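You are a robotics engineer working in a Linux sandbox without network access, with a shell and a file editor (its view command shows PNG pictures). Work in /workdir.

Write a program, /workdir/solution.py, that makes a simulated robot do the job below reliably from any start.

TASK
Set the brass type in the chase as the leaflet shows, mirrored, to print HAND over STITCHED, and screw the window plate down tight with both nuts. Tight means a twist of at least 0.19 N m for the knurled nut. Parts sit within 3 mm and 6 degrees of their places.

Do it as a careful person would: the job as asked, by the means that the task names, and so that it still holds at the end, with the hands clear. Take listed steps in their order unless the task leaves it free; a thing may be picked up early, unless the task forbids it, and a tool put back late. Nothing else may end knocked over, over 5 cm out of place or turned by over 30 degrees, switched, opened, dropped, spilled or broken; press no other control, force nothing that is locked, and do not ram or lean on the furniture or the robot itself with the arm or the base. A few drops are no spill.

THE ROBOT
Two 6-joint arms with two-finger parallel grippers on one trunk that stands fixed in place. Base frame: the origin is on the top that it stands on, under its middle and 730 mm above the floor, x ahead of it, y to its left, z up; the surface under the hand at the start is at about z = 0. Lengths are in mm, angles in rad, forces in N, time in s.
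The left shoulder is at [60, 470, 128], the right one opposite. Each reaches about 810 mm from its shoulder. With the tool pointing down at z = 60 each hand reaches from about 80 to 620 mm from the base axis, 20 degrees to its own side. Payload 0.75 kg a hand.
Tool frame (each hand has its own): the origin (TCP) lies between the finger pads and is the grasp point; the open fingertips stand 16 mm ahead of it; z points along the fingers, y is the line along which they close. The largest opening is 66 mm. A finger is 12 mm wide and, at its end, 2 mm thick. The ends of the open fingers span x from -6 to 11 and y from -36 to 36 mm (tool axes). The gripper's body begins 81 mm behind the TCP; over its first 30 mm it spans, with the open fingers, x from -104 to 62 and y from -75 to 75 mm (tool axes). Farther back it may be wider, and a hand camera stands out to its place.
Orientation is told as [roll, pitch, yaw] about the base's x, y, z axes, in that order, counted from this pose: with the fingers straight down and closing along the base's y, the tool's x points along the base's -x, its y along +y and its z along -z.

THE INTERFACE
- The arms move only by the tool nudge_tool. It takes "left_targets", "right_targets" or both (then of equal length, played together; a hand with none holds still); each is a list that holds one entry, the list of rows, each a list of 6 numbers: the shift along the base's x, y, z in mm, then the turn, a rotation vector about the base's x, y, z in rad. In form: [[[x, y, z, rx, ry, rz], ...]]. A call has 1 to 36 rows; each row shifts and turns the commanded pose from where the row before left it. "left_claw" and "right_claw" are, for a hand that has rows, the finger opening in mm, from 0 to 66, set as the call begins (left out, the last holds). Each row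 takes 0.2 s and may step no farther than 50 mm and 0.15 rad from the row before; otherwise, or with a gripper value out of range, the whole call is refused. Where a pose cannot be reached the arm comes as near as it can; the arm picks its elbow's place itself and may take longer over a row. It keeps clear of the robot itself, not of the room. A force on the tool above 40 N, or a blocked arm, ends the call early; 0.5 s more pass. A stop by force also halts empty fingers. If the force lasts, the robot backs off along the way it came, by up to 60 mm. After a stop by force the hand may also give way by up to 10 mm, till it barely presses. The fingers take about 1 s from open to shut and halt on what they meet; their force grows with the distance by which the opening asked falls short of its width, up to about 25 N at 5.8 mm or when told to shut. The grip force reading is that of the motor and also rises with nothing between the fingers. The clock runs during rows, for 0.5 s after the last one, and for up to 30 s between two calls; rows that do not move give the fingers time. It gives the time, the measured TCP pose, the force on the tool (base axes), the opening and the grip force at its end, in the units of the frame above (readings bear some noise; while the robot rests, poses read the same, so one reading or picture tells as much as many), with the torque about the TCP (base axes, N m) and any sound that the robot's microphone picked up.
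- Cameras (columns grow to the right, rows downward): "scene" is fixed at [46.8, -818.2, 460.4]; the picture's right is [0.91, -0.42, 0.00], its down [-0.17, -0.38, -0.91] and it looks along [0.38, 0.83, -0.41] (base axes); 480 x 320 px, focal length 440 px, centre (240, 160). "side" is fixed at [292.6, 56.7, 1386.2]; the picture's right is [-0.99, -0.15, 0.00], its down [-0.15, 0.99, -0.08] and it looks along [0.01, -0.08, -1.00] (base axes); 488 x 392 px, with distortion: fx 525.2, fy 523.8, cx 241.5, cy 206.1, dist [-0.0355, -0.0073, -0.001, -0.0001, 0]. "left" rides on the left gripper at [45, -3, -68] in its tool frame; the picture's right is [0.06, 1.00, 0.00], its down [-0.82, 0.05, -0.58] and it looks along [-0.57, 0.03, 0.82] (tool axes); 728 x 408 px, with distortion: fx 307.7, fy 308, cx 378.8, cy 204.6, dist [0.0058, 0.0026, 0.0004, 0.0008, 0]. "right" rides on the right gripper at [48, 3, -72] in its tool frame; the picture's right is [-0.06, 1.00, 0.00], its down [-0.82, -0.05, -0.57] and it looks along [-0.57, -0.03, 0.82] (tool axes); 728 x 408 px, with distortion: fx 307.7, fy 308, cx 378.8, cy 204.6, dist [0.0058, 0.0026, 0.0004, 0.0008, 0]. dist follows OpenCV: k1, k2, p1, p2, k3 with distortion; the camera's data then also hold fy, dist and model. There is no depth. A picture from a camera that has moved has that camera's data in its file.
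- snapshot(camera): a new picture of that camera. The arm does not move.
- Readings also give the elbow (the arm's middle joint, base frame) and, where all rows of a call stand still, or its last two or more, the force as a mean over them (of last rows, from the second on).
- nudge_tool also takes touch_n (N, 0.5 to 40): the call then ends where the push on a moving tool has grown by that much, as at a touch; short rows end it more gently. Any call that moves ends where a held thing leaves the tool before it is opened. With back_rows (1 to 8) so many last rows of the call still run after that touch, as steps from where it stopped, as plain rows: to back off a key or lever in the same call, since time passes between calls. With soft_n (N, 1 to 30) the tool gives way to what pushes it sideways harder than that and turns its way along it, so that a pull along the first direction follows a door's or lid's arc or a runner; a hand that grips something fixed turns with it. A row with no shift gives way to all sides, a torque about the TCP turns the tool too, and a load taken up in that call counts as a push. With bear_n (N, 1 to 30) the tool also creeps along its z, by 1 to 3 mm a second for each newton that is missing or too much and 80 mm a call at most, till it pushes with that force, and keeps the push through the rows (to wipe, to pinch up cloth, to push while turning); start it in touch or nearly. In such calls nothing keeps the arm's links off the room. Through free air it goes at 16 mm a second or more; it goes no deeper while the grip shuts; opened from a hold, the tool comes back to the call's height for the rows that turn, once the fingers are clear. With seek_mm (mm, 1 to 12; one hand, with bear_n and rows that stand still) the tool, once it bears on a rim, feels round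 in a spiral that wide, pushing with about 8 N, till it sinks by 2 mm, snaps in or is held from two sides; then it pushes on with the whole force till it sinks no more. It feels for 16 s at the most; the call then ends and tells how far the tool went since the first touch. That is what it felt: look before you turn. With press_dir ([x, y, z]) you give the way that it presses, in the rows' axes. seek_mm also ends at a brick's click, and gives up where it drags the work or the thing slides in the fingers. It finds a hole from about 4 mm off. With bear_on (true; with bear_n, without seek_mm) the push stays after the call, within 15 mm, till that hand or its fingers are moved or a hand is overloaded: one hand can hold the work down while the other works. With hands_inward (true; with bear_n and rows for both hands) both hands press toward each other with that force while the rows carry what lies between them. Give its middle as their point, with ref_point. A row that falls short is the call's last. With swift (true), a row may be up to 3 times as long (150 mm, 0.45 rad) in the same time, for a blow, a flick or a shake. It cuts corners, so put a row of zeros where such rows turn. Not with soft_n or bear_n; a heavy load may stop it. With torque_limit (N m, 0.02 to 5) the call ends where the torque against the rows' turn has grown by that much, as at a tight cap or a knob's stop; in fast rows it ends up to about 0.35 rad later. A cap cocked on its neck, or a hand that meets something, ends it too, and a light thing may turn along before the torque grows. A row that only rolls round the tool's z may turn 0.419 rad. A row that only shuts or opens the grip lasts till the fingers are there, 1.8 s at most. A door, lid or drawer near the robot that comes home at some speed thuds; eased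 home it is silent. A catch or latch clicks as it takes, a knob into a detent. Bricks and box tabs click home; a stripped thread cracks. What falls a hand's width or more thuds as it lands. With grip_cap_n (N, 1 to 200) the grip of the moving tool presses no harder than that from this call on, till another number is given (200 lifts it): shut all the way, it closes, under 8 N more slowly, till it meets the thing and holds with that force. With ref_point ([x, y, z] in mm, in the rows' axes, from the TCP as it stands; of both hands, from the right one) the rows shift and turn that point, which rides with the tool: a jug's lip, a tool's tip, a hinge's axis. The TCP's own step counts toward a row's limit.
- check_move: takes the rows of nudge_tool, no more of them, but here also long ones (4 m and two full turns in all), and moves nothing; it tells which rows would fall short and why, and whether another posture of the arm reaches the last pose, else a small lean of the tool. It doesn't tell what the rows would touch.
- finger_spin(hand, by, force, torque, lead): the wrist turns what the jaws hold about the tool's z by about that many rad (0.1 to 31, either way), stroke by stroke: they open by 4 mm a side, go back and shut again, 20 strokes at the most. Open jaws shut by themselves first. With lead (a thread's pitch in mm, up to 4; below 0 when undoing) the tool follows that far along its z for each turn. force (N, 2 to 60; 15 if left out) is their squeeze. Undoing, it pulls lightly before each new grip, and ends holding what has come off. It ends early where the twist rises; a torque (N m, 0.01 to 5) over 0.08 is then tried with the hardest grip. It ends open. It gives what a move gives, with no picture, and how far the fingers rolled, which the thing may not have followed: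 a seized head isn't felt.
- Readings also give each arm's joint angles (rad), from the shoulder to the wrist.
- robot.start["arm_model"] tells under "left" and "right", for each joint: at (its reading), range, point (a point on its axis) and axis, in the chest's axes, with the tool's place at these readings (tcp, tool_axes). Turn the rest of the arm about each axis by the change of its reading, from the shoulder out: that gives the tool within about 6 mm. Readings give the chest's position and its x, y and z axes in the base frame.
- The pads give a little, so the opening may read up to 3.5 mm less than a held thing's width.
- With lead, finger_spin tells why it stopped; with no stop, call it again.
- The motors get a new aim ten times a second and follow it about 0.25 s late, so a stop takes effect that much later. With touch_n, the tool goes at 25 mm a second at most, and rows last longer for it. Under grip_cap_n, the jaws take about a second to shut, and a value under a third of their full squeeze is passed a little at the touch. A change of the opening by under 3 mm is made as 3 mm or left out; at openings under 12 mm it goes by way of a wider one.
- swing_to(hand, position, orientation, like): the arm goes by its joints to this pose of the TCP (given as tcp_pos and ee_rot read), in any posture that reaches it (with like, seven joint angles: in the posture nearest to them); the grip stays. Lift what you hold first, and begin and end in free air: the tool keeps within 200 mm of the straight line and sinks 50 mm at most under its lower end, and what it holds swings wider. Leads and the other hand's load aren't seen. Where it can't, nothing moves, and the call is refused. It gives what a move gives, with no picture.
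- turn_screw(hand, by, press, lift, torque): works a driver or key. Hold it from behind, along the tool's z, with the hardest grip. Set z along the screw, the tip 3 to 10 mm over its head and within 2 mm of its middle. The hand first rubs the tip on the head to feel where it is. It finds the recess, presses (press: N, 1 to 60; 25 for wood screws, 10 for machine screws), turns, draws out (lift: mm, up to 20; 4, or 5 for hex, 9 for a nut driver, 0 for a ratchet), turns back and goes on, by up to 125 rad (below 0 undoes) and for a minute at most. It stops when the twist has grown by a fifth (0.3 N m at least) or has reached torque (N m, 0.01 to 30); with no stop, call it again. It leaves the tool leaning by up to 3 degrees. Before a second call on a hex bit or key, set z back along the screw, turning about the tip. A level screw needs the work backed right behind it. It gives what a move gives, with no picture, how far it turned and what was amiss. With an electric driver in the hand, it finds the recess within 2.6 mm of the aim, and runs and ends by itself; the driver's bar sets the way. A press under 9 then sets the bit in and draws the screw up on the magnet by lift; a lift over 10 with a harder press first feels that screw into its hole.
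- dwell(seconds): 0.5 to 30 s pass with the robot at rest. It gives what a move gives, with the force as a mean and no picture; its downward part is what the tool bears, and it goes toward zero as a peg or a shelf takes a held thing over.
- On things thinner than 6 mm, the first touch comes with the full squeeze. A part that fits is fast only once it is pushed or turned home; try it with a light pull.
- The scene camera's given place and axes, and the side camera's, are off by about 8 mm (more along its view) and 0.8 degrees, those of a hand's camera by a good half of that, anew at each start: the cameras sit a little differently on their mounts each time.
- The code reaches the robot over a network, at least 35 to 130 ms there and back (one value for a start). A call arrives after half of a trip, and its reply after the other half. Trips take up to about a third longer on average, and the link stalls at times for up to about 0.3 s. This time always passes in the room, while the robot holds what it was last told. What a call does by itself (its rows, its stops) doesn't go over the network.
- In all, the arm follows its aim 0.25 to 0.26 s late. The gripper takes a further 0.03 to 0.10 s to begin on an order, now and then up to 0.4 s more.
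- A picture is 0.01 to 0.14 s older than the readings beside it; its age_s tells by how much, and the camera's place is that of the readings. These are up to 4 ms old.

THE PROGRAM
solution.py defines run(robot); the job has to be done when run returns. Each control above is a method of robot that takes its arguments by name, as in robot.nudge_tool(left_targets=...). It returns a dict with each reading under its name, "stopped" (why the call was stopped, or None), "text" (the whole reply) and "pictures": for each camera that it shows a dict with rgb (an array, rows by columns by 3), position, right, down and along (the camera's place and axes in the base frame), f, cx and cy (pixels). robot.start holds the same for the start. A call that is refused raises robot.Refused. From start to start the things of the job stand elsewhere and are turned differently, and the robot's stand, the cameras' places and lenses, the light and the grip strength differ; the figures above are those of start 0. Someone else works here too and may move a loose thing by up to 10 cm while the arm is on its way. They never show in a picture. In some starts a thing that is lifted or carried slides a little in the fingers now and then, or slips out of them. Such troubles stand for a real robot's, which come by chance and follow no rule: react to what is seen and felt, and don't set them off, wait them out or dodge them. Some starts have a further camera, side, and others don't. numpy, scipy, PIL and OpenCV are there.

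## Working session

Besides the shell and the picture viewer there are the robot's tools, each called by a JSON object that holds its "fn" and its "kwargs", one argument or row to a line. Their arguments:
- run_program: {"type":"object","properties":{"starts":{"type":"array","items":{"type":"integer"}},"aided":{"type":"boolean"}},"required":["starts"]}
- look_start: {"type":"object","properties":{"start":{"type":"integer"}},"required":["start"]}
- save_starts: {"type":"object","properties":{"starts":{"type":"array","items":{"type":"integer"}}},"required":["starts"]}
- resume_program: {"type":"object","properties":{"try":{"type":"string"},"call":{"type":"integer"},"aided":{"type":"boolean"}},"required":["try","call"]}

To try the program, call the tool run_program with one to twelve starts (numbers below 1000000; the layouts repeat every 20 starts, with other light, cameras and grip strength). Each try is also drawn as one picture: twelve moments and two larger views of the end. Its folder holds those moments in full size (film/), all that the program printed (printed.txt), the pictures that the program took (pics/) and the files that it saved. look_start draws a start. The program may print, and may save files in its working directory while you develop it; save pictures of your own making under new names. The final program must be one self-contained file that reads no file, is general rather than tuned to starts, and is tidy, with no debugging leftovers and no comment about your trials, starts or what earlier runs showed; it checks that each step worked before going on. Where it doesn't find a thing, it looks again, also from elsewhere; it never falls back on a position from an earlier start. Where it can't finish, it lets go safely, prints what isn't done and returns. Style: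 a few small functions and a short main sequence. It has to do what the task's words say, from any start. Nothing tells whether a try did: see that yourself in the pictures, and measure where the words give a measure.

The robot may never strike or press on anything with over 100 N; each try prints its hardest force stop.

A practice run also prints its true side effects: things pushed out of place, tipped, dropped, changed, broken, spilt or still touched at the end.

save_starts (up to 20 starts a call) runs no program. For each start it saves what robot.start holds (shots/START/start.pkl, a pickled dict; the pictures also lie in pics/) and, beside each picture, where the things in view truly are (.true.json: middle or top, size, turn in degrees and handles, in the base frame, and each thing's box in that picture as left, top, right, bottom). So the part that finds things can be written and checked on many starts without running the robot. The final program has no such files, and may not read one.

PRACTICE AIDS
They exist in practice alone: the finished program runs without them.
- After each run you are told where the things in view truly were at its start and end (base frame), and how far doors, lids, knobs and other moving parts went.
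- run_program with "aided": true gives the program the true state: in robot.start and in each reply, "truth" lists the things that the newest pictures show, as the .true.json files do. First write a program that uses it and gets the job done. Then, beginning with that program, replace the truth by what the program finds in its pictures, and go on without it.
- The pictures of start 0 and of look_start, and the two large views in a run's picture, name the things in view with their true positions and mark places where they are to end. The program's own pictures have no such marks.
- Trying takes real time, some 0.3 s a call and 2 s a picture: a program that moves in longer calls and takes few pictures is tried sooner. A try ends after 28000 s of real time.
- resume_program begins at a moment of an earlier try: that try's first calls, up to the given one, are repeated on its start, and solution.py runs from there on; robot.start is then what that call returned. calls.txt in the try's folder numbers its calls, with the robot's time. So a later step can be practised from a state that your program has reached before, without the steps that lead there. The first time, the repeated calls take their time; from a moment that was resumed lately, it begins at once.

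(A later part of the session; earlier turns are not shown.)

View /workdir/view/a.png

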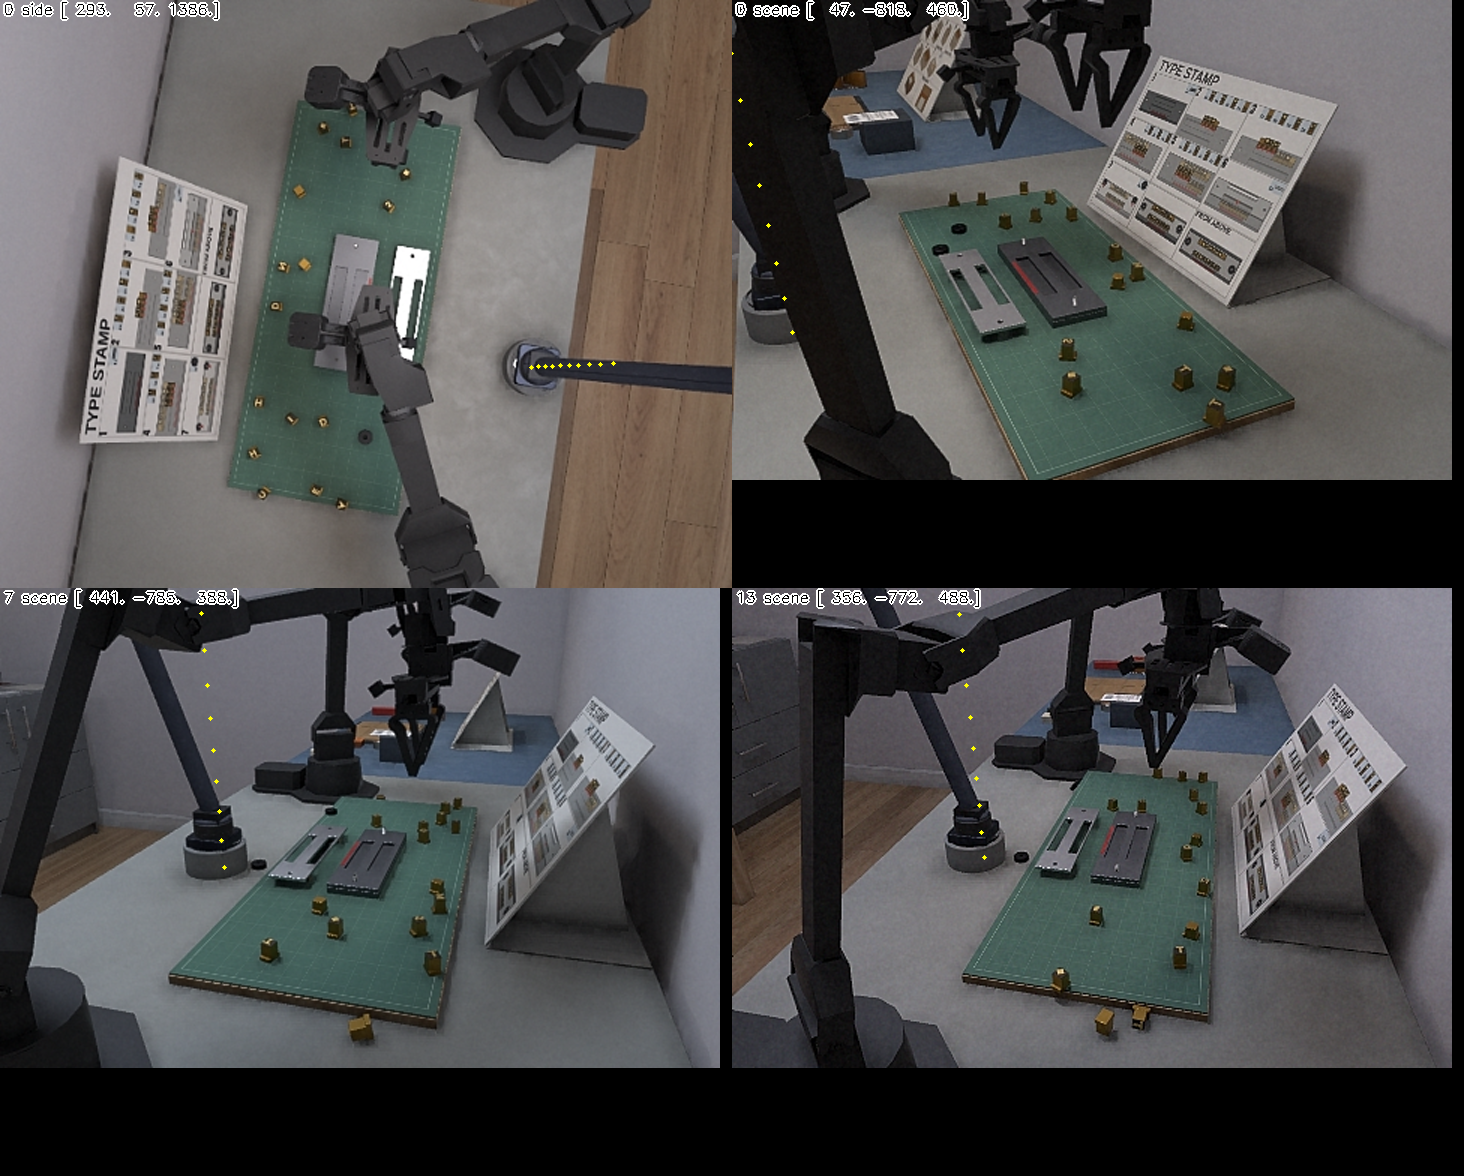

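```bash
cd /workdir && ls && wc -l src/* && cat src/a_geom.py src/b_shapes.py src/c_parts.py
```

```text
Ms.pkl
P.txt
__pycache__
b1.py
b2.py
b3.py
b4.py
base0.py
base1.py
build.sh
chase_bench.pkl
crop.py
dev.py
e1.py
e2.py
e3.py
ed.py
f1.py
f2.py
fg.npy
fing.pkl
g1.py
g2.py
gl1.py
gl2.py
h1.py
kin.py
log.py
m1.py
m2.py
m3.py
m4.py
mask1.npy
mkres.py
mont.py
n1.py
n2.py
n3.py
n4.py
n5.py
nn.py
p1.py
p2.py
pics
py
q1.py
q2.py
q3.py
q4.py
q5.py
q6.py
r1.py
r2.py
rd.py
res.py
runs
s1.py
s2.py
s3.py
sd.pkl
sheet.py
shots
solution.py
spots.pkl
src
src_009
src_023
src_025
src_old
start0
t1.py
t2.py
t3.py
t4.py
t5.py
t6.py
t7.py
t8.py
tab.py
v1.py
v2.py
v3.py
v4.py
view
vis0.py
x1.py
x2.py
x3.py
x4.py
x5.py
z1.py
z2.py
   89 src/a_geom.py
   79 src/b_shapes.py
  111 src/c_parts.py
  156 src/d_view.py
  191 src/e_find.py
  192 src/f_arm.py
  156 src/g_bench.py
  175 src/h_plan.py
  167 src/i_move.py
   69 src/j_set.py
  122 src/k_clamp.py
  107 src/w_main.py
 1614 total
import copy
from collections import namedtuple

import cv2
import numpy as np
from scipy.spatial.transform import Rotation

PI = np.pi
X, Y, Z = np.eye(3)
HANDS = ("left", "right")
Thing = namedtuple("Thing", "name pose quality view", defaults=(0, None))


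class Trouble(Exception):
    """A step did not go as it should."""


class ChaseLost(Trouble):
    """The chase does not show where it was."""


class Unfinished(Exception):
    """The job cannot be finished."""


# ---------------------------------------------------------------- geometry

def rot(vector):
    return cv2.Rodrigues(np.asarray(vector, float))[0]


def rotvec(matrix):
    return Rotation.from_matrix(matrix[:3, :3]).as_rotvec()


def frame(axes=np.eye(3), origin=(0, 0, 0)):
    pose = np.eye(4)
    pose[:3, :3], pose[:3, 3] = axes, origin
    return pose


def shift(x=0.0, y=0.0, z=0.0):
    return frame(origin=(x, y, z))


def turn(vector):
    return frame(rot(vector))


def inv(pose):
    return frame(pose[:3, :3].T, -pose[:3, :3].T @ pose[:3, 3])


def apply(pose, points):
    return np.asarray(points, float) @ pose[:3, :3].T + pose[:3, 3]


def moved(pose, step):
    """The pose shifted by step[:3] and turned by step[3:] about its origin, in base axes."""
    return frame(rot(step[3:]) @ pose[:3, :3], pose[:3, 3] + step[:3])


def between(a, b):
    """The step that takes pose a to pose b."""
    return np.r_[b[:3, 3] - a[:3, 3], rotvec(b[:3, :3] @ a[:3, :3].T)]


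def norm(vector):
    return np.linalg.norm(vector, axis=-1)


def unit(vector):
    return vector / np.maximum(norm(vector), 1e-9)[..., None]


def heading(pose):
    return np.arctan2(pose[1, 0], pose[0, 0])


def wrap(angle, period=2 * PI):
    return (angle + period / 2) % period - period / 2


def upright(x, y, z, yaw):
    return frame(rot(Z * yaw), (x, y, z))


def grid(*axes):
    return np.stack(np.meshgrid(*axes, indexing="ij"), -1).reshape(-1, len(axes))


# ---------------------------------------------------------------- shapes

# An edge between two materials shows in the first colour channel in which their levels differ.
CHANNELS = np.array([[.4, -1.1, .2], [.5, .5, -1], [1, -.5, -.5], [-1.5, 2, -.5], [.33, .33, .33]])
DARK, GOLD, RED, GREEN, LIGHT = range(5)
GROUND, BRASS, GILT, INK, STEEL, PIT, ALLOY, BLACK, JET = range(9)
LEVELS = np.array([[0, 0, 0, 1, 1], [0, 1, 0, 0, 0], [0, 1, 0, 0, 1], [0, 0, 0, 0, 1],
                   [0, 0, 0, 0, 1], [0, 0, 0, 0, 0], [0, 0, 0, 0, 2], [1, 0, 0, 0, 0], [2, 0, 0, 0, 0]])


def box(x0, x1, y0, y1):
    return np.array([[x0, y0], [x1, y0], [x1, y1], [x0, y1]], float)


def circle(radius, x=0.0, corners=20):
    angle = np.arange(corners) * 2 * PI / corners
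    return np.c_[x + radius * np.cos(angle), radius * np.sin(angle)]


def along(a, b, step):
    """Points on a segment, clear of its ends, each with the segment's direction."""
    length = norm(b - a)
    count = max(1, int(length / step))
    share = (np.arange(count) + 0.5) / count
    return np.c_[a + share[:, None] * (b - a), np.tile((b - a) / length, (count, 1))]


def outline(polygon, z, step):
    ring = np.c_[polygon, np.full(len(polygon), z)]
    return np.vstack([along(a, b, step) for a, b in zip(ring, np.roll(ring, -1, 0))])


class Shape:
    """Upright prisms (polygon, bottom, top, top material, side material) and marks on level faces.

    The play is how far the edges of the real thing may lie from these.
    """

    def __init__(self, prisms, step, play=0.0):
        self.parts, self.play, edges = [], play, [np.zeros((0, 6))]
        for polygon, low, high, top, side in prisms:
            sides = np.c_[unit(np.roll(polygon, -1, 0) - polygon) @ [[0, -1], [1, 0]], np.zeros(len(polygon))]
            offsets = np.r_[(sides[:, :2] * polygon).sum(1), high, -low]
            middle = np.r_[polygon.mean(0), (low + high) / 2]
            radius = np.hypot(norm(polygon - middle[:2]).max(), (high - low) / 2)
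            self.parts.append((middle, radius, np.vstack([sides, Z, -Z]), offsets, np.r_[[side] * len(sides), top, side]))
            edges += [outline(polygon, low, step), outline(polygon, high, step)]
            edges += [along(np.r_[p, low], np.r_[p, high], step) for p in polygon]
        self.edges, self.marks = np.vstack(edges), np.zeros((0, 8))

    def mark(self, points, channel, facing=1):
        """Add an outline on a face that looks up or down. Seen from outside, the channel is higher on its left."""
        self.marks = np.vstack([self.marks, np.c_[points, np.tile([channel, facing], (len(points), 1))]])
        return self

    def add(self, other, offset):
        self.parts += [(middle + offset, radius, normals, offsets + normals @ offset, materials)
                       for middle, radius, normals, offsets, materials in other.parts]
        self.edges = np.vstack([self.edges, other.edges[::2] + np.r_[offset, 0, 0, 0]])
        self.marks = np.vstack([self.marks, other.marks[::2] + np.r_[offset, 0, 0, 0, 0, 0]])


def cast(eye, rays, bodies):
    """Distance to the first surface along each ray, and its material."""
    depth, material = np.full(len(rays), 1e4), np.full(len(rays), GROUND)
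    for shape, pose in bodies:
        start, local = apply(inv(pose), eye), rays @ pose[:3, :3]
        for middle, radius, normals, offsets, materials in shape.parts:
            near = np.flatnonzero((local @ (middle - start)) ** 2 > norm(middle - start) ** 2 - radius ** 2)
            slope = local[near] @ normals.T
            reach = (offsets - normals @ start) / np.where(abs(slope) < 1e-9, 1e-9, slope)
            entries = np.where(slope < -1e-9, reach, -1e9)
            face, entry = entries.argmax(1), entries.max(1)
            hit = (entry < np.where(slope >= -1e-9, reach, 1e9).min(1)) & (entry > 0) & (entry < depth[near])
            lit = np.where((materials == BRASS) & (normals @ pose[2, :3] > 0.85), GILT, materials)
            depth[near[hit]], material[near[hit]] = entry[hit], lit[face[hit]]
    return depth, material


# ---------------------------------------------------------------- the parts

# Outlines of the mirrored faces in about tenths of a millimetre: x y x y ..., holes after a bar.
GLYPHS = {
    "A": "-56 -53 -33 -53 -19 -25 19 -25 33 -53 56 -53 10 53 -9 53|-10 -5 0 17 11 -5",
    "C": "-51 -43 -32 -51 -10 -53 15 -49 35 -37 48 -19 52 0 47 21 35 36 15 49 -10 53 -32 51 -51 43 -51 21 -31 "
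         "30 -12 33 7 30 22 18 28 0 22 -18 7 -30 -12 -33 -31 -30 -51 -21",
    "D": "54 -53 54 53 5 53 -19 48 -38 35 -50 18 -54 0 -50 -19 -38 -36 -19 -48 5 -53|"
         "30 -33 5 -33 -15 -27 -26 -15 -30 0 -26 15 -15 27 5 33 30 33",
    "E": "34 -53 34 53 -33 53 -33 33 11 33 11 10 -32 10 -32 -10 11 -10 11 -33 -34 -33 -34 -53",
    "H": "50 -53 50 53 26 53 26 11 -26 11 -26 53 -50 53 -50 -53 -26 -53 -26 -11 26 -11 26 -53",
    "I": "12 -53 12 53 -12 53 -12 -53",
    "N": "54 -53 54 53 33 53 -32 -15 -32 53 -54 53 -54 -53 -33 -53 32 15 32 -53",
    "S": "32 -43 32 -18 16 -30 3 -33 -7 -32 -11 -24 -6 -15 26 6 33 24 28 39 16 49 0 53 -14 51 -30 44 -30 21 "
         "-13 31 -2 33 7 31 10 24 5 16 -25 -3 -33 -24 -28 -41 -15 -50 0 -53 15 -51",
    "T": "12 -53 12 33 49 33 49 53 -49 53 -49 33 -12 33 -12 -53",
    "*": "0 -53 53 0 0 53 -53 0",
    "_": "",
}
GLYPHS = {name: [np.array(ring.split(), float).reshape(-1, 2) / 9.8 for ring in text.split("|") if ring]
          for name, text in GLYPHS.items()}
BLANK, UNREAD, NUT, PLATE = "_", "?", "nut", "plate"
HALF_WAY_ROUND = [*"HIN*", BLANK, UNREAD, PLATE]
TYPE = "_*HAND*_" + "STITCHED"  # the far row, then the near one, each from right to left
STUD, FACE = 100.0, 23.1
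PARTS = [*TYPE, PLATE, NUT, NUT]
SEATS = [shift(52.9 - 15 * k, y, -5) for y in (18, -18) for k in range(8)]  # each part's pose in the chase
SEATS += [shift(z=2.7), shift(STUD, 0, 10.7), shift(-STUD, 0, 10.7)]
FOOT, BODY = box(-7.35, 7.35, -9.8, 9.8), box(-7.35, 7.35, -6.95, 6.95)


def body_top(name):
    return 18.5 if name == BLANK else 20.9


def block_shape(name, stretch=1.0):
    """A type block: x along the row, y across it, the origin under the foot."""
    shape = Shape([(FOOT * (stretch, 1), 0, 5.2, BRASS, BRASS),
                   (BODY * (stretch, 1), 5.2, body_top(name), BRASS if name == BLANK else INK, BRASS)], 1.2)
    for ring in GLYPHS.get(name, []):
        shape.mark(outline(ring, FACE, 1.2), LIGHT)
    return shape


def chase_shape(count):
    """The chase with so many parts: x to the right, y away from the red stripe, the origin amid its top."""
    walls = [box(-117.6, -60.9, -38, 38), box(60.9, 117.6, -38, 38), box(-60.9, 60.9, -38, -28.6),
             box(-60.9, 60.9, -7.2, 7.2), box(-60.9, 60.9, 28.6, 38)]
    prisms = [(wall, -5, 0, STEEL, PIT) for wall in walls] + [(box(-117.6, 117.6, -38, 38), -15, -5, PIT, PIT)]
    shape = Shape(prisms, 2.0, 0.6 * (count > len(TYPE))).mark(outline(box(-50, 50, -36.5, -32.2), 0.1, 2.0), RED)
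    shape.edges = shape.edges[shape.edges[:, 2] == 0]
    for name, seat in zip(PARTS[:count], SEATS):
        shape.add(MOUNTED[name], seat[:3, 3])
    if count == len(TYPE):  # only what shows both with the plate and without it
        shape.edges = shape.edges[(abs(shape.edges[:, :2]) > (117, 37)).any(1)]
    shape.marks = shape.marks[abs(shape.marks[:, 0]) < 70]
    return shape


def plate_shape(sides):
    """The window plate, with the axes of the chase and the origin in the middle of its underside."""
    bars = [box(-113, -60.6, -28.8, 28.8), box(60.6, 113, -28.8, 28.8), box(-60.6, 60.6, -28.8, -25.5),
            box(-60.6, 60.6, -10.4, 10.4), box(-60.6, 60.6, 25.5, 28.8)]
    shape = Shape([(bar, 0, 3, ALLOY, sides) for bar in bars], 2.0)
    for x in (-STUD, STUD):
        shape.mark(outline(circle(3.65, x)[::-1], 3, 1.0), LIGHT)
    return shape


def nut_shape(top, sides):
    """A knurled nut, the origin in its middle."""
    shape = Shape([(circle(12.65, corners=32), -4.4, 4.4, top, sides)], 1.2, 0.4)
    return shape.mark(outline(circle(3.5)[::-1], 4.4, 1), LIGHT).mark(outline(circle(3.5), -4.4, 1), LIGHT, -1)


def finger_shape(opening):
    """The edges of the two fingers in the hand's frame."""
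    shape = Shape([], 1.0)
    for side in (-1, 1):
        outer, tip, heel, inner = finger_corners(opening, side)
        for a, b in ((outer, tip), (tip, heel), (heel, inner)):
            shape.mark(along(b, a, 1.5) if side > 0 else along(a, b, 1.5), LIGHT)
    return shape


def finger_corners(opening, side):
    """A finger's outline as the hand's camera sees it."""
    return np.array([[-12.2, 9.9, 2.8], [-8.9, 0.1, -16], [1.3, -0.1, -15.45], [12.4, 3.0, 14.5]]) * [1, side, 1] \
        + Y * side * opening / 2


# Polished sides mirror what is around them, so the parts look different when loose and when mounted.
SHAPES = {**{name: block_shape(name) for name in [*GLYPHS, UNREAD]}, NUT: nut_shape(BLACK, BLACK), PLATE: plate_shape(GROUND)}
MOUNTED = {**{name: block_shape(name, 1.021) for name in GLYPHS}, NUT: nut_shape(BLACK, STEEL), PLATE: plate_shape(STEEL)}
HELD = {**SHAPES, NUT: nut_shape(JET, BLACK)}
FACE_OF_S = Shape([], 1.0).mark(outline(GLYPHS["S"][0], FACE, 0.5), LIGHT)
CHASES = [chase_shape(count) for count in range(len(PARTS) + 1)]


def corners(thing):
    return apply(thing.pose, SHAPES[thing.name].edges[:, :3])


def middle_of(thing):
    return apply(thing.pose, Z * {NUT: 0, PLATE: 1.5}.get(thing.name, 10))


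def stands(thing):
    return thing.pose[2, 2] > 0.92
```

```bash
cd /workdir && cat src/d_view.py src/e_find.py
```

```text
# ---------------------------------------------------------------- pictures

def sample(image, pixels):
    flat = np.asarray(pixels, np.float32).reshape(-1, 2)
    rows = np.zeros((-(-len(flat) // 1024) * 1024 or 1024, 2), np.float32)
    rows[:len(flat)] = flat
    values = cv2.remap(image, rows.reshape(-1, 1024, 2), None, cv2.INTER_LINEAR, borderMode=cv2.BORDER_REPLICATE)
    return values.reshape(len(rows), -1)[:len(flat)].reshape(np.shape(pixels)[:-1] + image.shape[2:])


def camera_pose(picture):
    axes = np.array([picture["right"], picture["down"], picture["along"]]).T
    return frame(rot(rotvec(axes)), picture["position"])


class View:
    """A hand camera's picture, undistorted and colour balanced, with the poses of the camera and the hand."""

    def __init__(self, picture, hand, mount):
        self.focal = np.array([picture["f"], picture.get("fy", picture["f"])])
        self.centre = np.array([picture["cx"], picture["cy"]])
        matrix = np.r_[np.c_[np.diag(self.focal), self.centre], [Z]]
        rgb = cv2.undistort(picture["rgb"], matrix, np.asarray(picture.get("dist", np.zeros(5)), float))
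        rgb = cv2.GaussianBlur(rgb.astype(np.float32), (0, 0), 0.6)
        few = rgb[8:-8:4, 8:-8:4].reshape(-1, 3)
        tint = few / (few.mean(1, keepdims=True) + 1)
        grey = few[(abs(tint[:, 1] - tint[:, ::2].mean(1)) < 0.08) & (abs(tint[:, 0] - tint[:, 2]) < 0.3)].mean(0)
        self.rgb = rgb * np.float32(grey.mean() / grey * 100 / np.median(rgb[8:110:4, 8:-8:4].mean(2)))
        self.size = np.array(rgb.shape[1::-1])
        self.hidden = np.zeros(rgb.shape[:2], np.uint8)
        self.hand, self.pose = hand, hand @ mount

    def hide_fingers(self, opening):
        for side in (-1, 1):
            outer, tip, heel, inner = finger_corners(opening, side)
            ring = self.project(apply(self.hand, [outer + Y * side * 300, outer, tip, heel, 2.3 * inner - 1.3 * heel]))
            self.hide(np.vstack([ring, [ring[-1, 0], 2000], [ring[0, 0], 2000]]))
        return self

    def hide(self, ring):
        ring = ring.round().astype(np.int32)
        cv2.polylines(cv2.fillPoly(self.hidden, [ring], 1), [ring], True, 1, 5)

    def silhouette(self, thing):
        return cv2.convexHull(self.project(corners(thing)).astype(np.float32))[:, 0]

    @property
    def eye(self):
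        return self.pose[:3, 3]

    def project(self, points):
        local = apply(inv(self.pose), points)
        return local[..., :2] / np.maximum(local[..., 2:], 1) * self.focal + self.centre

    def rays(self, pixels):
        flat = (np.asarray(pixels, float) - self.centre) / self.focal
        return unit(np.concatenate([flat, np.ones_like(flat[..., :1])], -1) @ self.pose[:3, :3].T)

    def on_level(self, pixels, z):
        rays = self.rays(pixels)
        return self.eye + rays * (z - self.eye[2]) / np.minimum(rays[..., 2:], -0.05)

    def shows(self, pixels):
        inside = ((pixels > (9, 6)) & (pixels < self.size - 9)).all(-1)
        return inside & (sample(self.hidden, pixels) == 0)

    def mat(self, points):
        """For each point: 1 where the green mat shows, -1 where something else does, 0 where nothing does."""
        pixels = self.project(points)
        colour = sample(self.rgb, pixels)
        return np.where(colour[..., 1] > 1.2 * colour[..., 0], 1, -1) * self.shows(pixels)


def expected_edges(view, shape, pose, others, hidden_too=False):
    """The shape's points that should show as edges, with the picture's normal and colour channel for each."""
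    local = np.vstack([np.pad(shape.edges, ((0, 0), (0, 2))), shape.marks])
    if not hidden_too:
        local = local[view.shows(view.project(apply(pose, local[:, :3])))]
    points, ways, facing = apply(pose, local[:, :3]), local[:, 3:6] @ pose[:3, :3].T, local[:, 7]
    pixels, distance = view.project(points), norm(points - view.eye)
    normals = unit(view.project(points + 0.2 * ways) - pixels) @ [[0, -1], [1, 0]]
    rays = view.rays(np.vstack([pixels + 0.7 * normals, pixels - 0.7 * normals, pixels]))
    depth, material = (a.reshape(3, -1) for a in cast(view.eye, rays, [(shape, pose), *others]))
    contrast = LEVELS[material[0]] - LEVELS[material[1]]
    channel = (contrast != 0).argmax(1)
    sign = np.sign(contrast[np.arange(len(points)), channel]) * (abs(depth[:2] - distance).min(0) < 4)
    sign = np.where(facing, facing * ((view.eye - points) @ pose[:3, 2]) > 0.25 * distance, sign)
    keep = (sign != 0) & (depth[2] > distance - 0.3)
    return local[keep, :3], (normals * sign[:, None])[keep], np.where(facing, local[:, 6], channel)[keep].astype(int)


def find_edges(view, pixels, normals, channel, span):
    """Offset along each normal of the clearest step in colour within the span, and whether it is one."""
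    offsets = np.arange(-span - 1, span + 1.01, 0.5)
    sideways = normals @ [[0, 1], [-1, 0]]
    spots = pixels[:, None] + normals[:, None] * offsets[:, None]
    colour = np.mean([sample(view.rgb, spots + s * sideways[:, None]) for s in (-1.5, 0, 1.5)], 0)
    profile = np.einsum("nkc,nc->nk", colour, CHANNELS[channel])
    rise, middles = profile[:, 3:] - profile[:, :-3], (offsets[3:] + offsets[:-3]) / 2
    best = np.clip((rise * (1 - 0.4 * (middles / (span + 1)) ** 2)).argmax(1), 1, len(middles) - 2)
    a, b, c = (rise[np.arange(len(best)), best + k] for k in (-1, 0, 1))
    offset = middles[best] + 0.25 * np.clip((a - c) / np.minimum(a - 2 * b + c, -1e-6), -2, 2)
    strong = b > 3 + 0.04 * colour.mean((1, 2))
    return offset, strong & view.shows(pixels + normals * offset[:, None])


def fit(view, shape, guess, spread, others=(), spans=(5, 3, 2, 2), axes=np.eye(3)):
    """Move the shape onto its edges in the picture. The spread is that of the guess, along and about the axes.

    Returns the pose, the share of the expected edge points that were found, and their number.
    """
    pose, stiffness = guess, np.kron(np.eye(2), axes) / spread @ (np.kron(np.eye(2), axes) / spread).T
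    for span in spans:
        local, normals, channel = expected_edges(view, shape, pose, others)
        if len(local) < 12:
            return pose, 0.0, 0
        pixels = view.project(apply(pose, local))
        offset, valid = find_edges(view, pixels, normals, channel, span)
        targets = pixels + normals * offset[:, None]
        for scale in (span / 2, span / 4, span / 5):
            points = apply(pose, local)
            pixels = view.project(points)
            error = ((targets - pixels) * normals).sum(1)
            slope = np.stack([((view.project(points + 0.1 * a) - pixels) * normals).sum(1) for a in (X, Y, Z)], 1) * 10
            jacobian = np.c_[slope, np.cross(points - pose[:3, 3], slope)]
            weighted = jacobian.T * (valid / (1 + (error / scale) ** 2) / max(1, scale) ** 2)
            pull = weighted @ error + stiffness @ between(pose, guess)
            pose = moved(pose, np.linalg.solve(weighted @ jacobian + stiffness, pull))
    found = valid & (abs(error) < np.maximum(0.8, shape.play * view.focal[0] / norm(points - view.eye)))
    return pose, found.mean(), found.sum()


def search(view, shape, guess, reach, step, turns=(0,), others=()):
    """The few poses, within reach of the guess along the base's axes and at one of the turns, with the best edges."""
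    local, normals, channel = expected_edges(view, shape, guess, others, hidden_too=True)
    shifts = grid(*[np.linspace(-r, r, 2 * round(r / step) + 1) for r in reach])
    near = view.shows(view.project(apply(guess, local) + grid(*[[-r, r] for r in reach])[:, None])).any(0)
    groups = [np.flatnonzero(near & (np.arctan2(*normals.T) % PI // (PI / 6) == k)) for k in range(6)]
    some = np.concatenate([group[::len(group) // 60 + 1] for group in groups])
    if not len(some):
        return [guess]
    blur = 0.5 * step * view.focal[0] / norm(guess[:3, 3] - view.eye)
    colours, scores, best = cv2.GaussianBlur(view.rgb, (0, 0), blur), [], []
    poses = [moved(guess, np.r_[0, 0, 0, 0, 0, angle]) for angle in turns]
    for pose in poses:
        pixels = view.project(apply(pose, local[some]) + shifts[:, None])
        rise = sample(colours, pixels + 1.3 * blur * normals[some]) - sample(colours, pixels - 1.3 * blur * normals[some])
        scores.append((np.clip((rise * CHANNELS[channel[some]]).sum(-1), -8, 10) * view.shows(pixels)).sum(1))
    scores, ray = np.array(scores), unit(guess[:3, 3] - view.eye)
    for _ in range(4):
        angle, k = np.unravel_index(scores.argmax(), scores.shape)
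        best.append(shift(*shifts[k]) @ poses[angle])
        scores[:, norm(np.cross(shifts - shifts[k], ray)) < 2.5 * step] = -np.inf
    return best


# ---------------------------------------------------------------- finding things

LOOSE = np.array([10, 10, 10, 0.05, 0.05, 0.15])


def find_mount(view, opening):
    """The camera's true pose in the hand's frame, from the fingers in its picture, and how well they fit."""
    shape = finger_shape(opening)
    local, normals, _ = expected_edges(view, shape, view.hand, [])
    shifts = grid(np.arange(-16, 17.0), np.arange(-12, 13.0), np.arange(-21, 22, 1.5))
    pixels = view.project(apply(view.hand, local + shifts[:, None]))
    light = cv2.GaussianBlur(np.log(view.rgb.mean(2) + 10), (0, 0), 1.5)
    score = np.minimum(sample(light, pixels + 3 * normals) - sample(light, pixels - 3 * normals), 0.5).mean(1)
    guess = view.hand @ shift(*shifts[score.argmax()])
    hand, share, _ = fit(view, shape, guess, [5, 5, 5, 0.003, 0.003, 0.003], spans=(6, 4, 2, 2))
    return inv(hand) @ view.pose, share


def resting_faces():
    """Each way that a block can rest: its name, the outline of the bright face on top, and its pose under that."""
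    faces = [(name, rings, shift(z=-FACE)) for name, rings in GLYPHS.items() if rings]
    faces.append((BLANK, [BODY], shift(z=-body_top(BLANK))))
    for name in (UNREAD, BLANK):
        top = body_top(name)
        half = np.array([[0, 9.8], [5.2, 9.8], [5.2, 6.95], [top, 6.95]]) - (10, 0)
        faces.append((name, [np.vstack([half * (1, -1), half[::-1]])], shift(-10, 0, -7.35) @ turn(Y * PI / 2)))
        droop = turn(X * (PI / 2 + np.arctan(2.9 / (top - 5.2))))
        faces.append((name, [box(-7.35, 7.35, -top / 2, top / 2)], droop @ shift(0, -7.5, -top / 2)))
    return faces + [(UNREAD, [FOOT], turn(X * PI))]


def face_templates():
    """Small pictures, a pixel to the millimetre, of each face at each turn, and the area in which each counts."""
    poses, pictures, areas = [], [], []
    for name, rings, pose in resting_faces():
        for angle in np.arange(36) * PI / 18:
            corners = [((ring @ rot(Z * angle)[:2, :2].T + 15) * 4 * 16 + 24).round().astype(np.int32) for ring in rings]
            face = cv2.fillPoly(np.zeros((124, 124), np.uint8), corners, 255, cv2.LINE_8, 4)
            area = cv2.dilate(face, cv2.getStructuringElement(cv2.MORPH_ELLIPSE, (23, 23)))
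            poses.append((name, turn(Z * angle) @ pose))
            pictures.append(cv2.resize(cv2.GaussianBlur(face, (0, 0), 1.5), (31, 31), interpolation=cv2.INTER_AREA))
            areas.append(cv2.resize(area, (31, 31), interpolation=cv2.INTER_AREA) > 127)
    pictures, areas = (np.reshape(a, (len(poses), -1)).astype(np.float32) for a in (pictures, areas))
    pictures -= (pictures * areas).sum(1, keepdims=True) / areas.sum(1, keepdims=True)
    return poses, unit(pictures * areas), areas


FACE_POSES, FACE_PICTURES, FACE_AREAS = face_templates()


def brass_spots(view):
    """The picture's brightness in brass, and the middles of the bright patches."""
    red, blue = view.rgb[..., 0], view.rgb[..., 2]
    brass = np.maximum(red - blue, 0) * red / 150
    peaks = cv2.dilate(brass, np.ones((17, 17), np.uint8))
    bright = (brass > 0.55 * peaks) & (peaks > 25) & (blue < 0.85 * red) & (view.hidden == 0)
    _, _, stats, middles = cv2.connectedComponentsWithStats(bright.astype(np.uint8))
    ground = view.on_level(middles, 30)
    distance = norm(ground - view.eye)
    slant = (ground - view.eye) @ view.pose[:3, 2] / distance
    area = stats[:, 4] * distance ** 3 * slant ** 3 / view.focal.prod() / (view.eye[2] - 30)
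    keep = (area > 15) & (area < 750) & (distance < max(1.7 * (view.eye[2] - 30), 220))
    return brass, middles[keep][np.argsort(-area[keep])]


def block_guesses(view, brass, spot):
    """Names and poses of the blocks whose top face looks most like the patch, best first."""
    offsets, guesses = grid(np.arange(-3, 4.0), np.arange(-3, 4.0))[:, ::-1], []
    for level in (17, 30, 43):
        middle = view.on_level(spot, level)
        patch = sample(brass, view.project(middle + grid(np.arange(-18, 19), np.arange(-18, 19), [0])[:, [1, 0, 2]]))
        windows = np.lib.stride_tricks.sliding_window_view(np.sqrt(patch + 5).reshape(37, 37), (31, 31)).reshape(49, -1)
        spread = windows ** 2 @ FACE_AREAS.T - (windows @ FACE_AREAS.T) ** 2 / FACE_AREAS.sum(1)
        match = windows @ FACE_PICTURES.T / np.sqrt(np.maximum(spread, 1))
        for k in np.argsort(-match.max(0))[:24]:
            name, pose = FACE_POSES[k]
            guesses.append((match[:, k].max(), name, shift(*middle + np.r_[offsets[match[:, k].argmax()], 0]) @ pose))
    guesses.sort(key=lambda guess: -guess[0])
    chosen = []
    for match, name, pose in guesses:
        if match > max(0.6, guesses[0][0] - 0.15) and not any(name == n and alike(name, pose, p) for _, n, p in chosen):
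            chosen.append((match, name, pose))
    return chosen[:5]


def alike(name, a, b):
    """Whether a block is turned about the same way in both poses."""
    along_row = a[:3, 0] @ b[:3, 0]
    return a[:3, 2] @ b[:3, 2] > 0.8 and (abs(along_row) if name in HALF_WAY_ROUND else along_row) > 0.8


def find_blocks(view, wanted):
    """The blocks in the picture, as far as wanted says so of their places."""
    brass, spots = brass_spots(view)
    found = []
    for spot in spots:
        known = cast(view.eye, view.rays([spot]), [(SHAPES[thing.name], thing.pose) for thing in found])[1][0]
        if known == GROUND and wanted(view.on_level(spot, 30)):
            results = []
            for match, name, guess in block_guesses(view, brass, spot):
                pose, share, count = fit(view, SHAPES[name], guess, LOOSE)
                if share > 0.55 and count > 40:
                    results.append(Thing(name, pose, (share + match) / 2, view))
            found += sorted(results, key=lambda thing: -thing.quality)[:1]
    return [way_round(view, thing) if thing.name == "S" else thing for thing in found]


def way_round(view, thing):
    """An S is not quite the same upside down: the way round in which its outline fits more evenly."""
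    def misfit(guess):
        pose = fit(view, FACE_OF_S, guess, [3, 3, 3, .02, .02, .1], spans=(2, 2, 2))[0]
        local, normals, channel = expected_edges(view, FACE_OF_S, pose, [])
        if not len(local):
            return 1
        offset = find_edges(view, view.project(apply(pose, local)), normals, channel, 2)[0]
        return np.minimum((offset - np.median(offset)) ** 2, 1).mean()

    return thing._replace(pose=min(thing.pose, thing.pose @ turn(Z * PI), key=misfit))


def dark_spots(view):
    """The picture's brightness as it sets a nut off from the mat, where it is grey, and the small black patches."""
    scale, spots = view.focal[0] / (view.eye[2] - 10), []
    light = cv2.GaussianBlur(-view.rgb @ CHANNELS[DARK].astype(np.float32), (0, 0), 1)
    around = cv2.morphologyEx(light, cv2.MORPH_CLOSE, np.ones((int(45 * scale),) * 2, np.uint8))
    red, green, blue = cv2.split(cv2.GaussianBlur(view.rgb, (0, 0), 1))
    grey = (red < 1.2 * blue + 4) & ((green < 1.15 * red + 3) | (light < 0.33 * around))
    grey = np.float32(grey & (around > 20) & (view.hidden == 0))
    for level in (0.68, 0.45, 0.3):
        black = grey * (light < level * around)
        density = cv2.GaussianBlur(black, (0, 0), 7 * scale)
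        peaks = (density > 0.22) & (density == cv2.dilate(density, np.ones((int(25 * scale),) * 2, np.uint8)))
        spots += [spot for spot in cv2.connectedComponentsWithStats(peaks.astype(np.uint8))[3][1:]
                  if view.shows(spot + circle(11 * scale)).all() and sample(black, spot + circle(24 * scale)).mean() < 0.35
                  and all(norm(spot - other) > 1.5 * scale for other in spots)]
    return light, grey, np.reshape(spots, (-1, 2))


def find_nuts(view, wanted):
    """The nuts in the picture, flat, leaning or on edge: grey within their outline, and darker all round than beyond."""
    light, grey, spots = dark_spots(view)
    results, found, even = [], [], copy.copy(view)
    even.rgb = 70 * np.log1p(view.rgb / 15)  # shadows weigh less
    for middle in filter(wanted, view.on_level(spots, 15)):
        for yaw, tilt in [(0, 0), *grid(np.arange(6) * PI / 3, [0.8]), *grid(np.arange(6) * PI / 6, [PI / 2])]:
            guess = upright(*middle, yaw) @ turn(Y * tilt)
            pose, share, _ = fit(even, SHAPES[NUT], guess, [10, 10, 10, .2, .2, .2], spans=(5, 3, 2))
            if share > 0.5 and -40 < pose[2, 3] < 70:
                nut = Thing(NUT, pose @ turn(X * PI * (pose[2, 2] < 0)), 0, view)
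                ring = outline(view.silhouette(nut), 0, 1.0)
                ring, step = ring[:, :2], ring[:, 3:5] @ [[0, 2], [-2, 0]] * view.focal[0] / norm(middle - view.eye)
                inside, outside = sample(light, ring + step), sample(light, ring - step)
                contrast = ((outside > 1.25 * inside) & view.shows(ring)).mean()
                dark = np.percentile(inside, 30) < min(0.6 * np.median(outside), 36)
                if dark and sample(grey, ring + 1.5 * step).mean() > 0.75:
                    results.append(nut._replace(quality=(share + 2 * contrast) / 3 + 0.03 * stands(nut)))
    for nut in sorted(results, key=lambda nut: -nut.quality):
        if nut.quality > 0.8 and all(apart(nut, other) > 20 for other in found):
            found.append(nut)
    return found


def find_flat(views, shape):
    """The chase or the plate, by its outline against the mat: its pose and how well it fits."""
    spots = grid(np.arange(-140, 141, 2), np.arange(-140, 141, 2), [-5000])
    solid = np.float32(cast(Z * 5000, unit(spots), [(shape, np.eye(4))])[1] != GROUND).reshape(141, 141)
    rim = cv2.dilate(solid, np.ones((11, 11), np.uint8)) - solid
    pattern = rim / rim.sum() - solid / solid.sum()
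    turned = {angle: cv2.warpAffine(pattern, cv2.getRotationMatrix2D((70, 70), np.degrees(angle), 1), (141, 141))
              for angle in np.arange(45) * PI / 45}
    table, guesses = grid(np.arange(-40, 700, 2), np.arange(-500, 500, 2), [30]).reshape(370, 500, 3), []
    for view in views:
        mat = view.mat(table).astype(np.float32)
        for angle, pattern in turned.items():
            _, score, _, (column, row) = cv2.minMaxLoc(cv2.matchTemplate(mat, pattern, cv2.TM_CCORR))
            guesses.append((score, view, upright(*table[row + 70, column + 70], angle)))
    guesses.sort(key=lambda guess: -guess[0])
    results = [locate(view, shape, guess @ turn(Z * half), 12) for _, view, guess in guesses[:4] for half in (0, PI)]
    return max(results, key=lambda result: result[1] * result[2])[:2]


def locate(view, shape, guess, reach, others=()):
    """Fit a long, level shape that lies within reach of the guess."""
    spread, step = [reach] * 3 + [.01 + reach / 500] * 3, min(3, reach / 4)
    if reach <= 2:
        return fit(view, shape, guess, spread, others, (3, 2, 2))
    guesses = search(view, shape, guess, (reach, reach, min(reach, 12)), step, np.r_[-1, 0, 1] * step / 70, others)
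    results = [fit(view, shape, guess, spread, others, (6, 4, 3)) for guess in guesses[:1 + 3 * (reach > 12)]]
    return fit(view, shape, max(results, key=lambda result: result[1] * result[2])[0], spread, others, (3, 2, 2))
```

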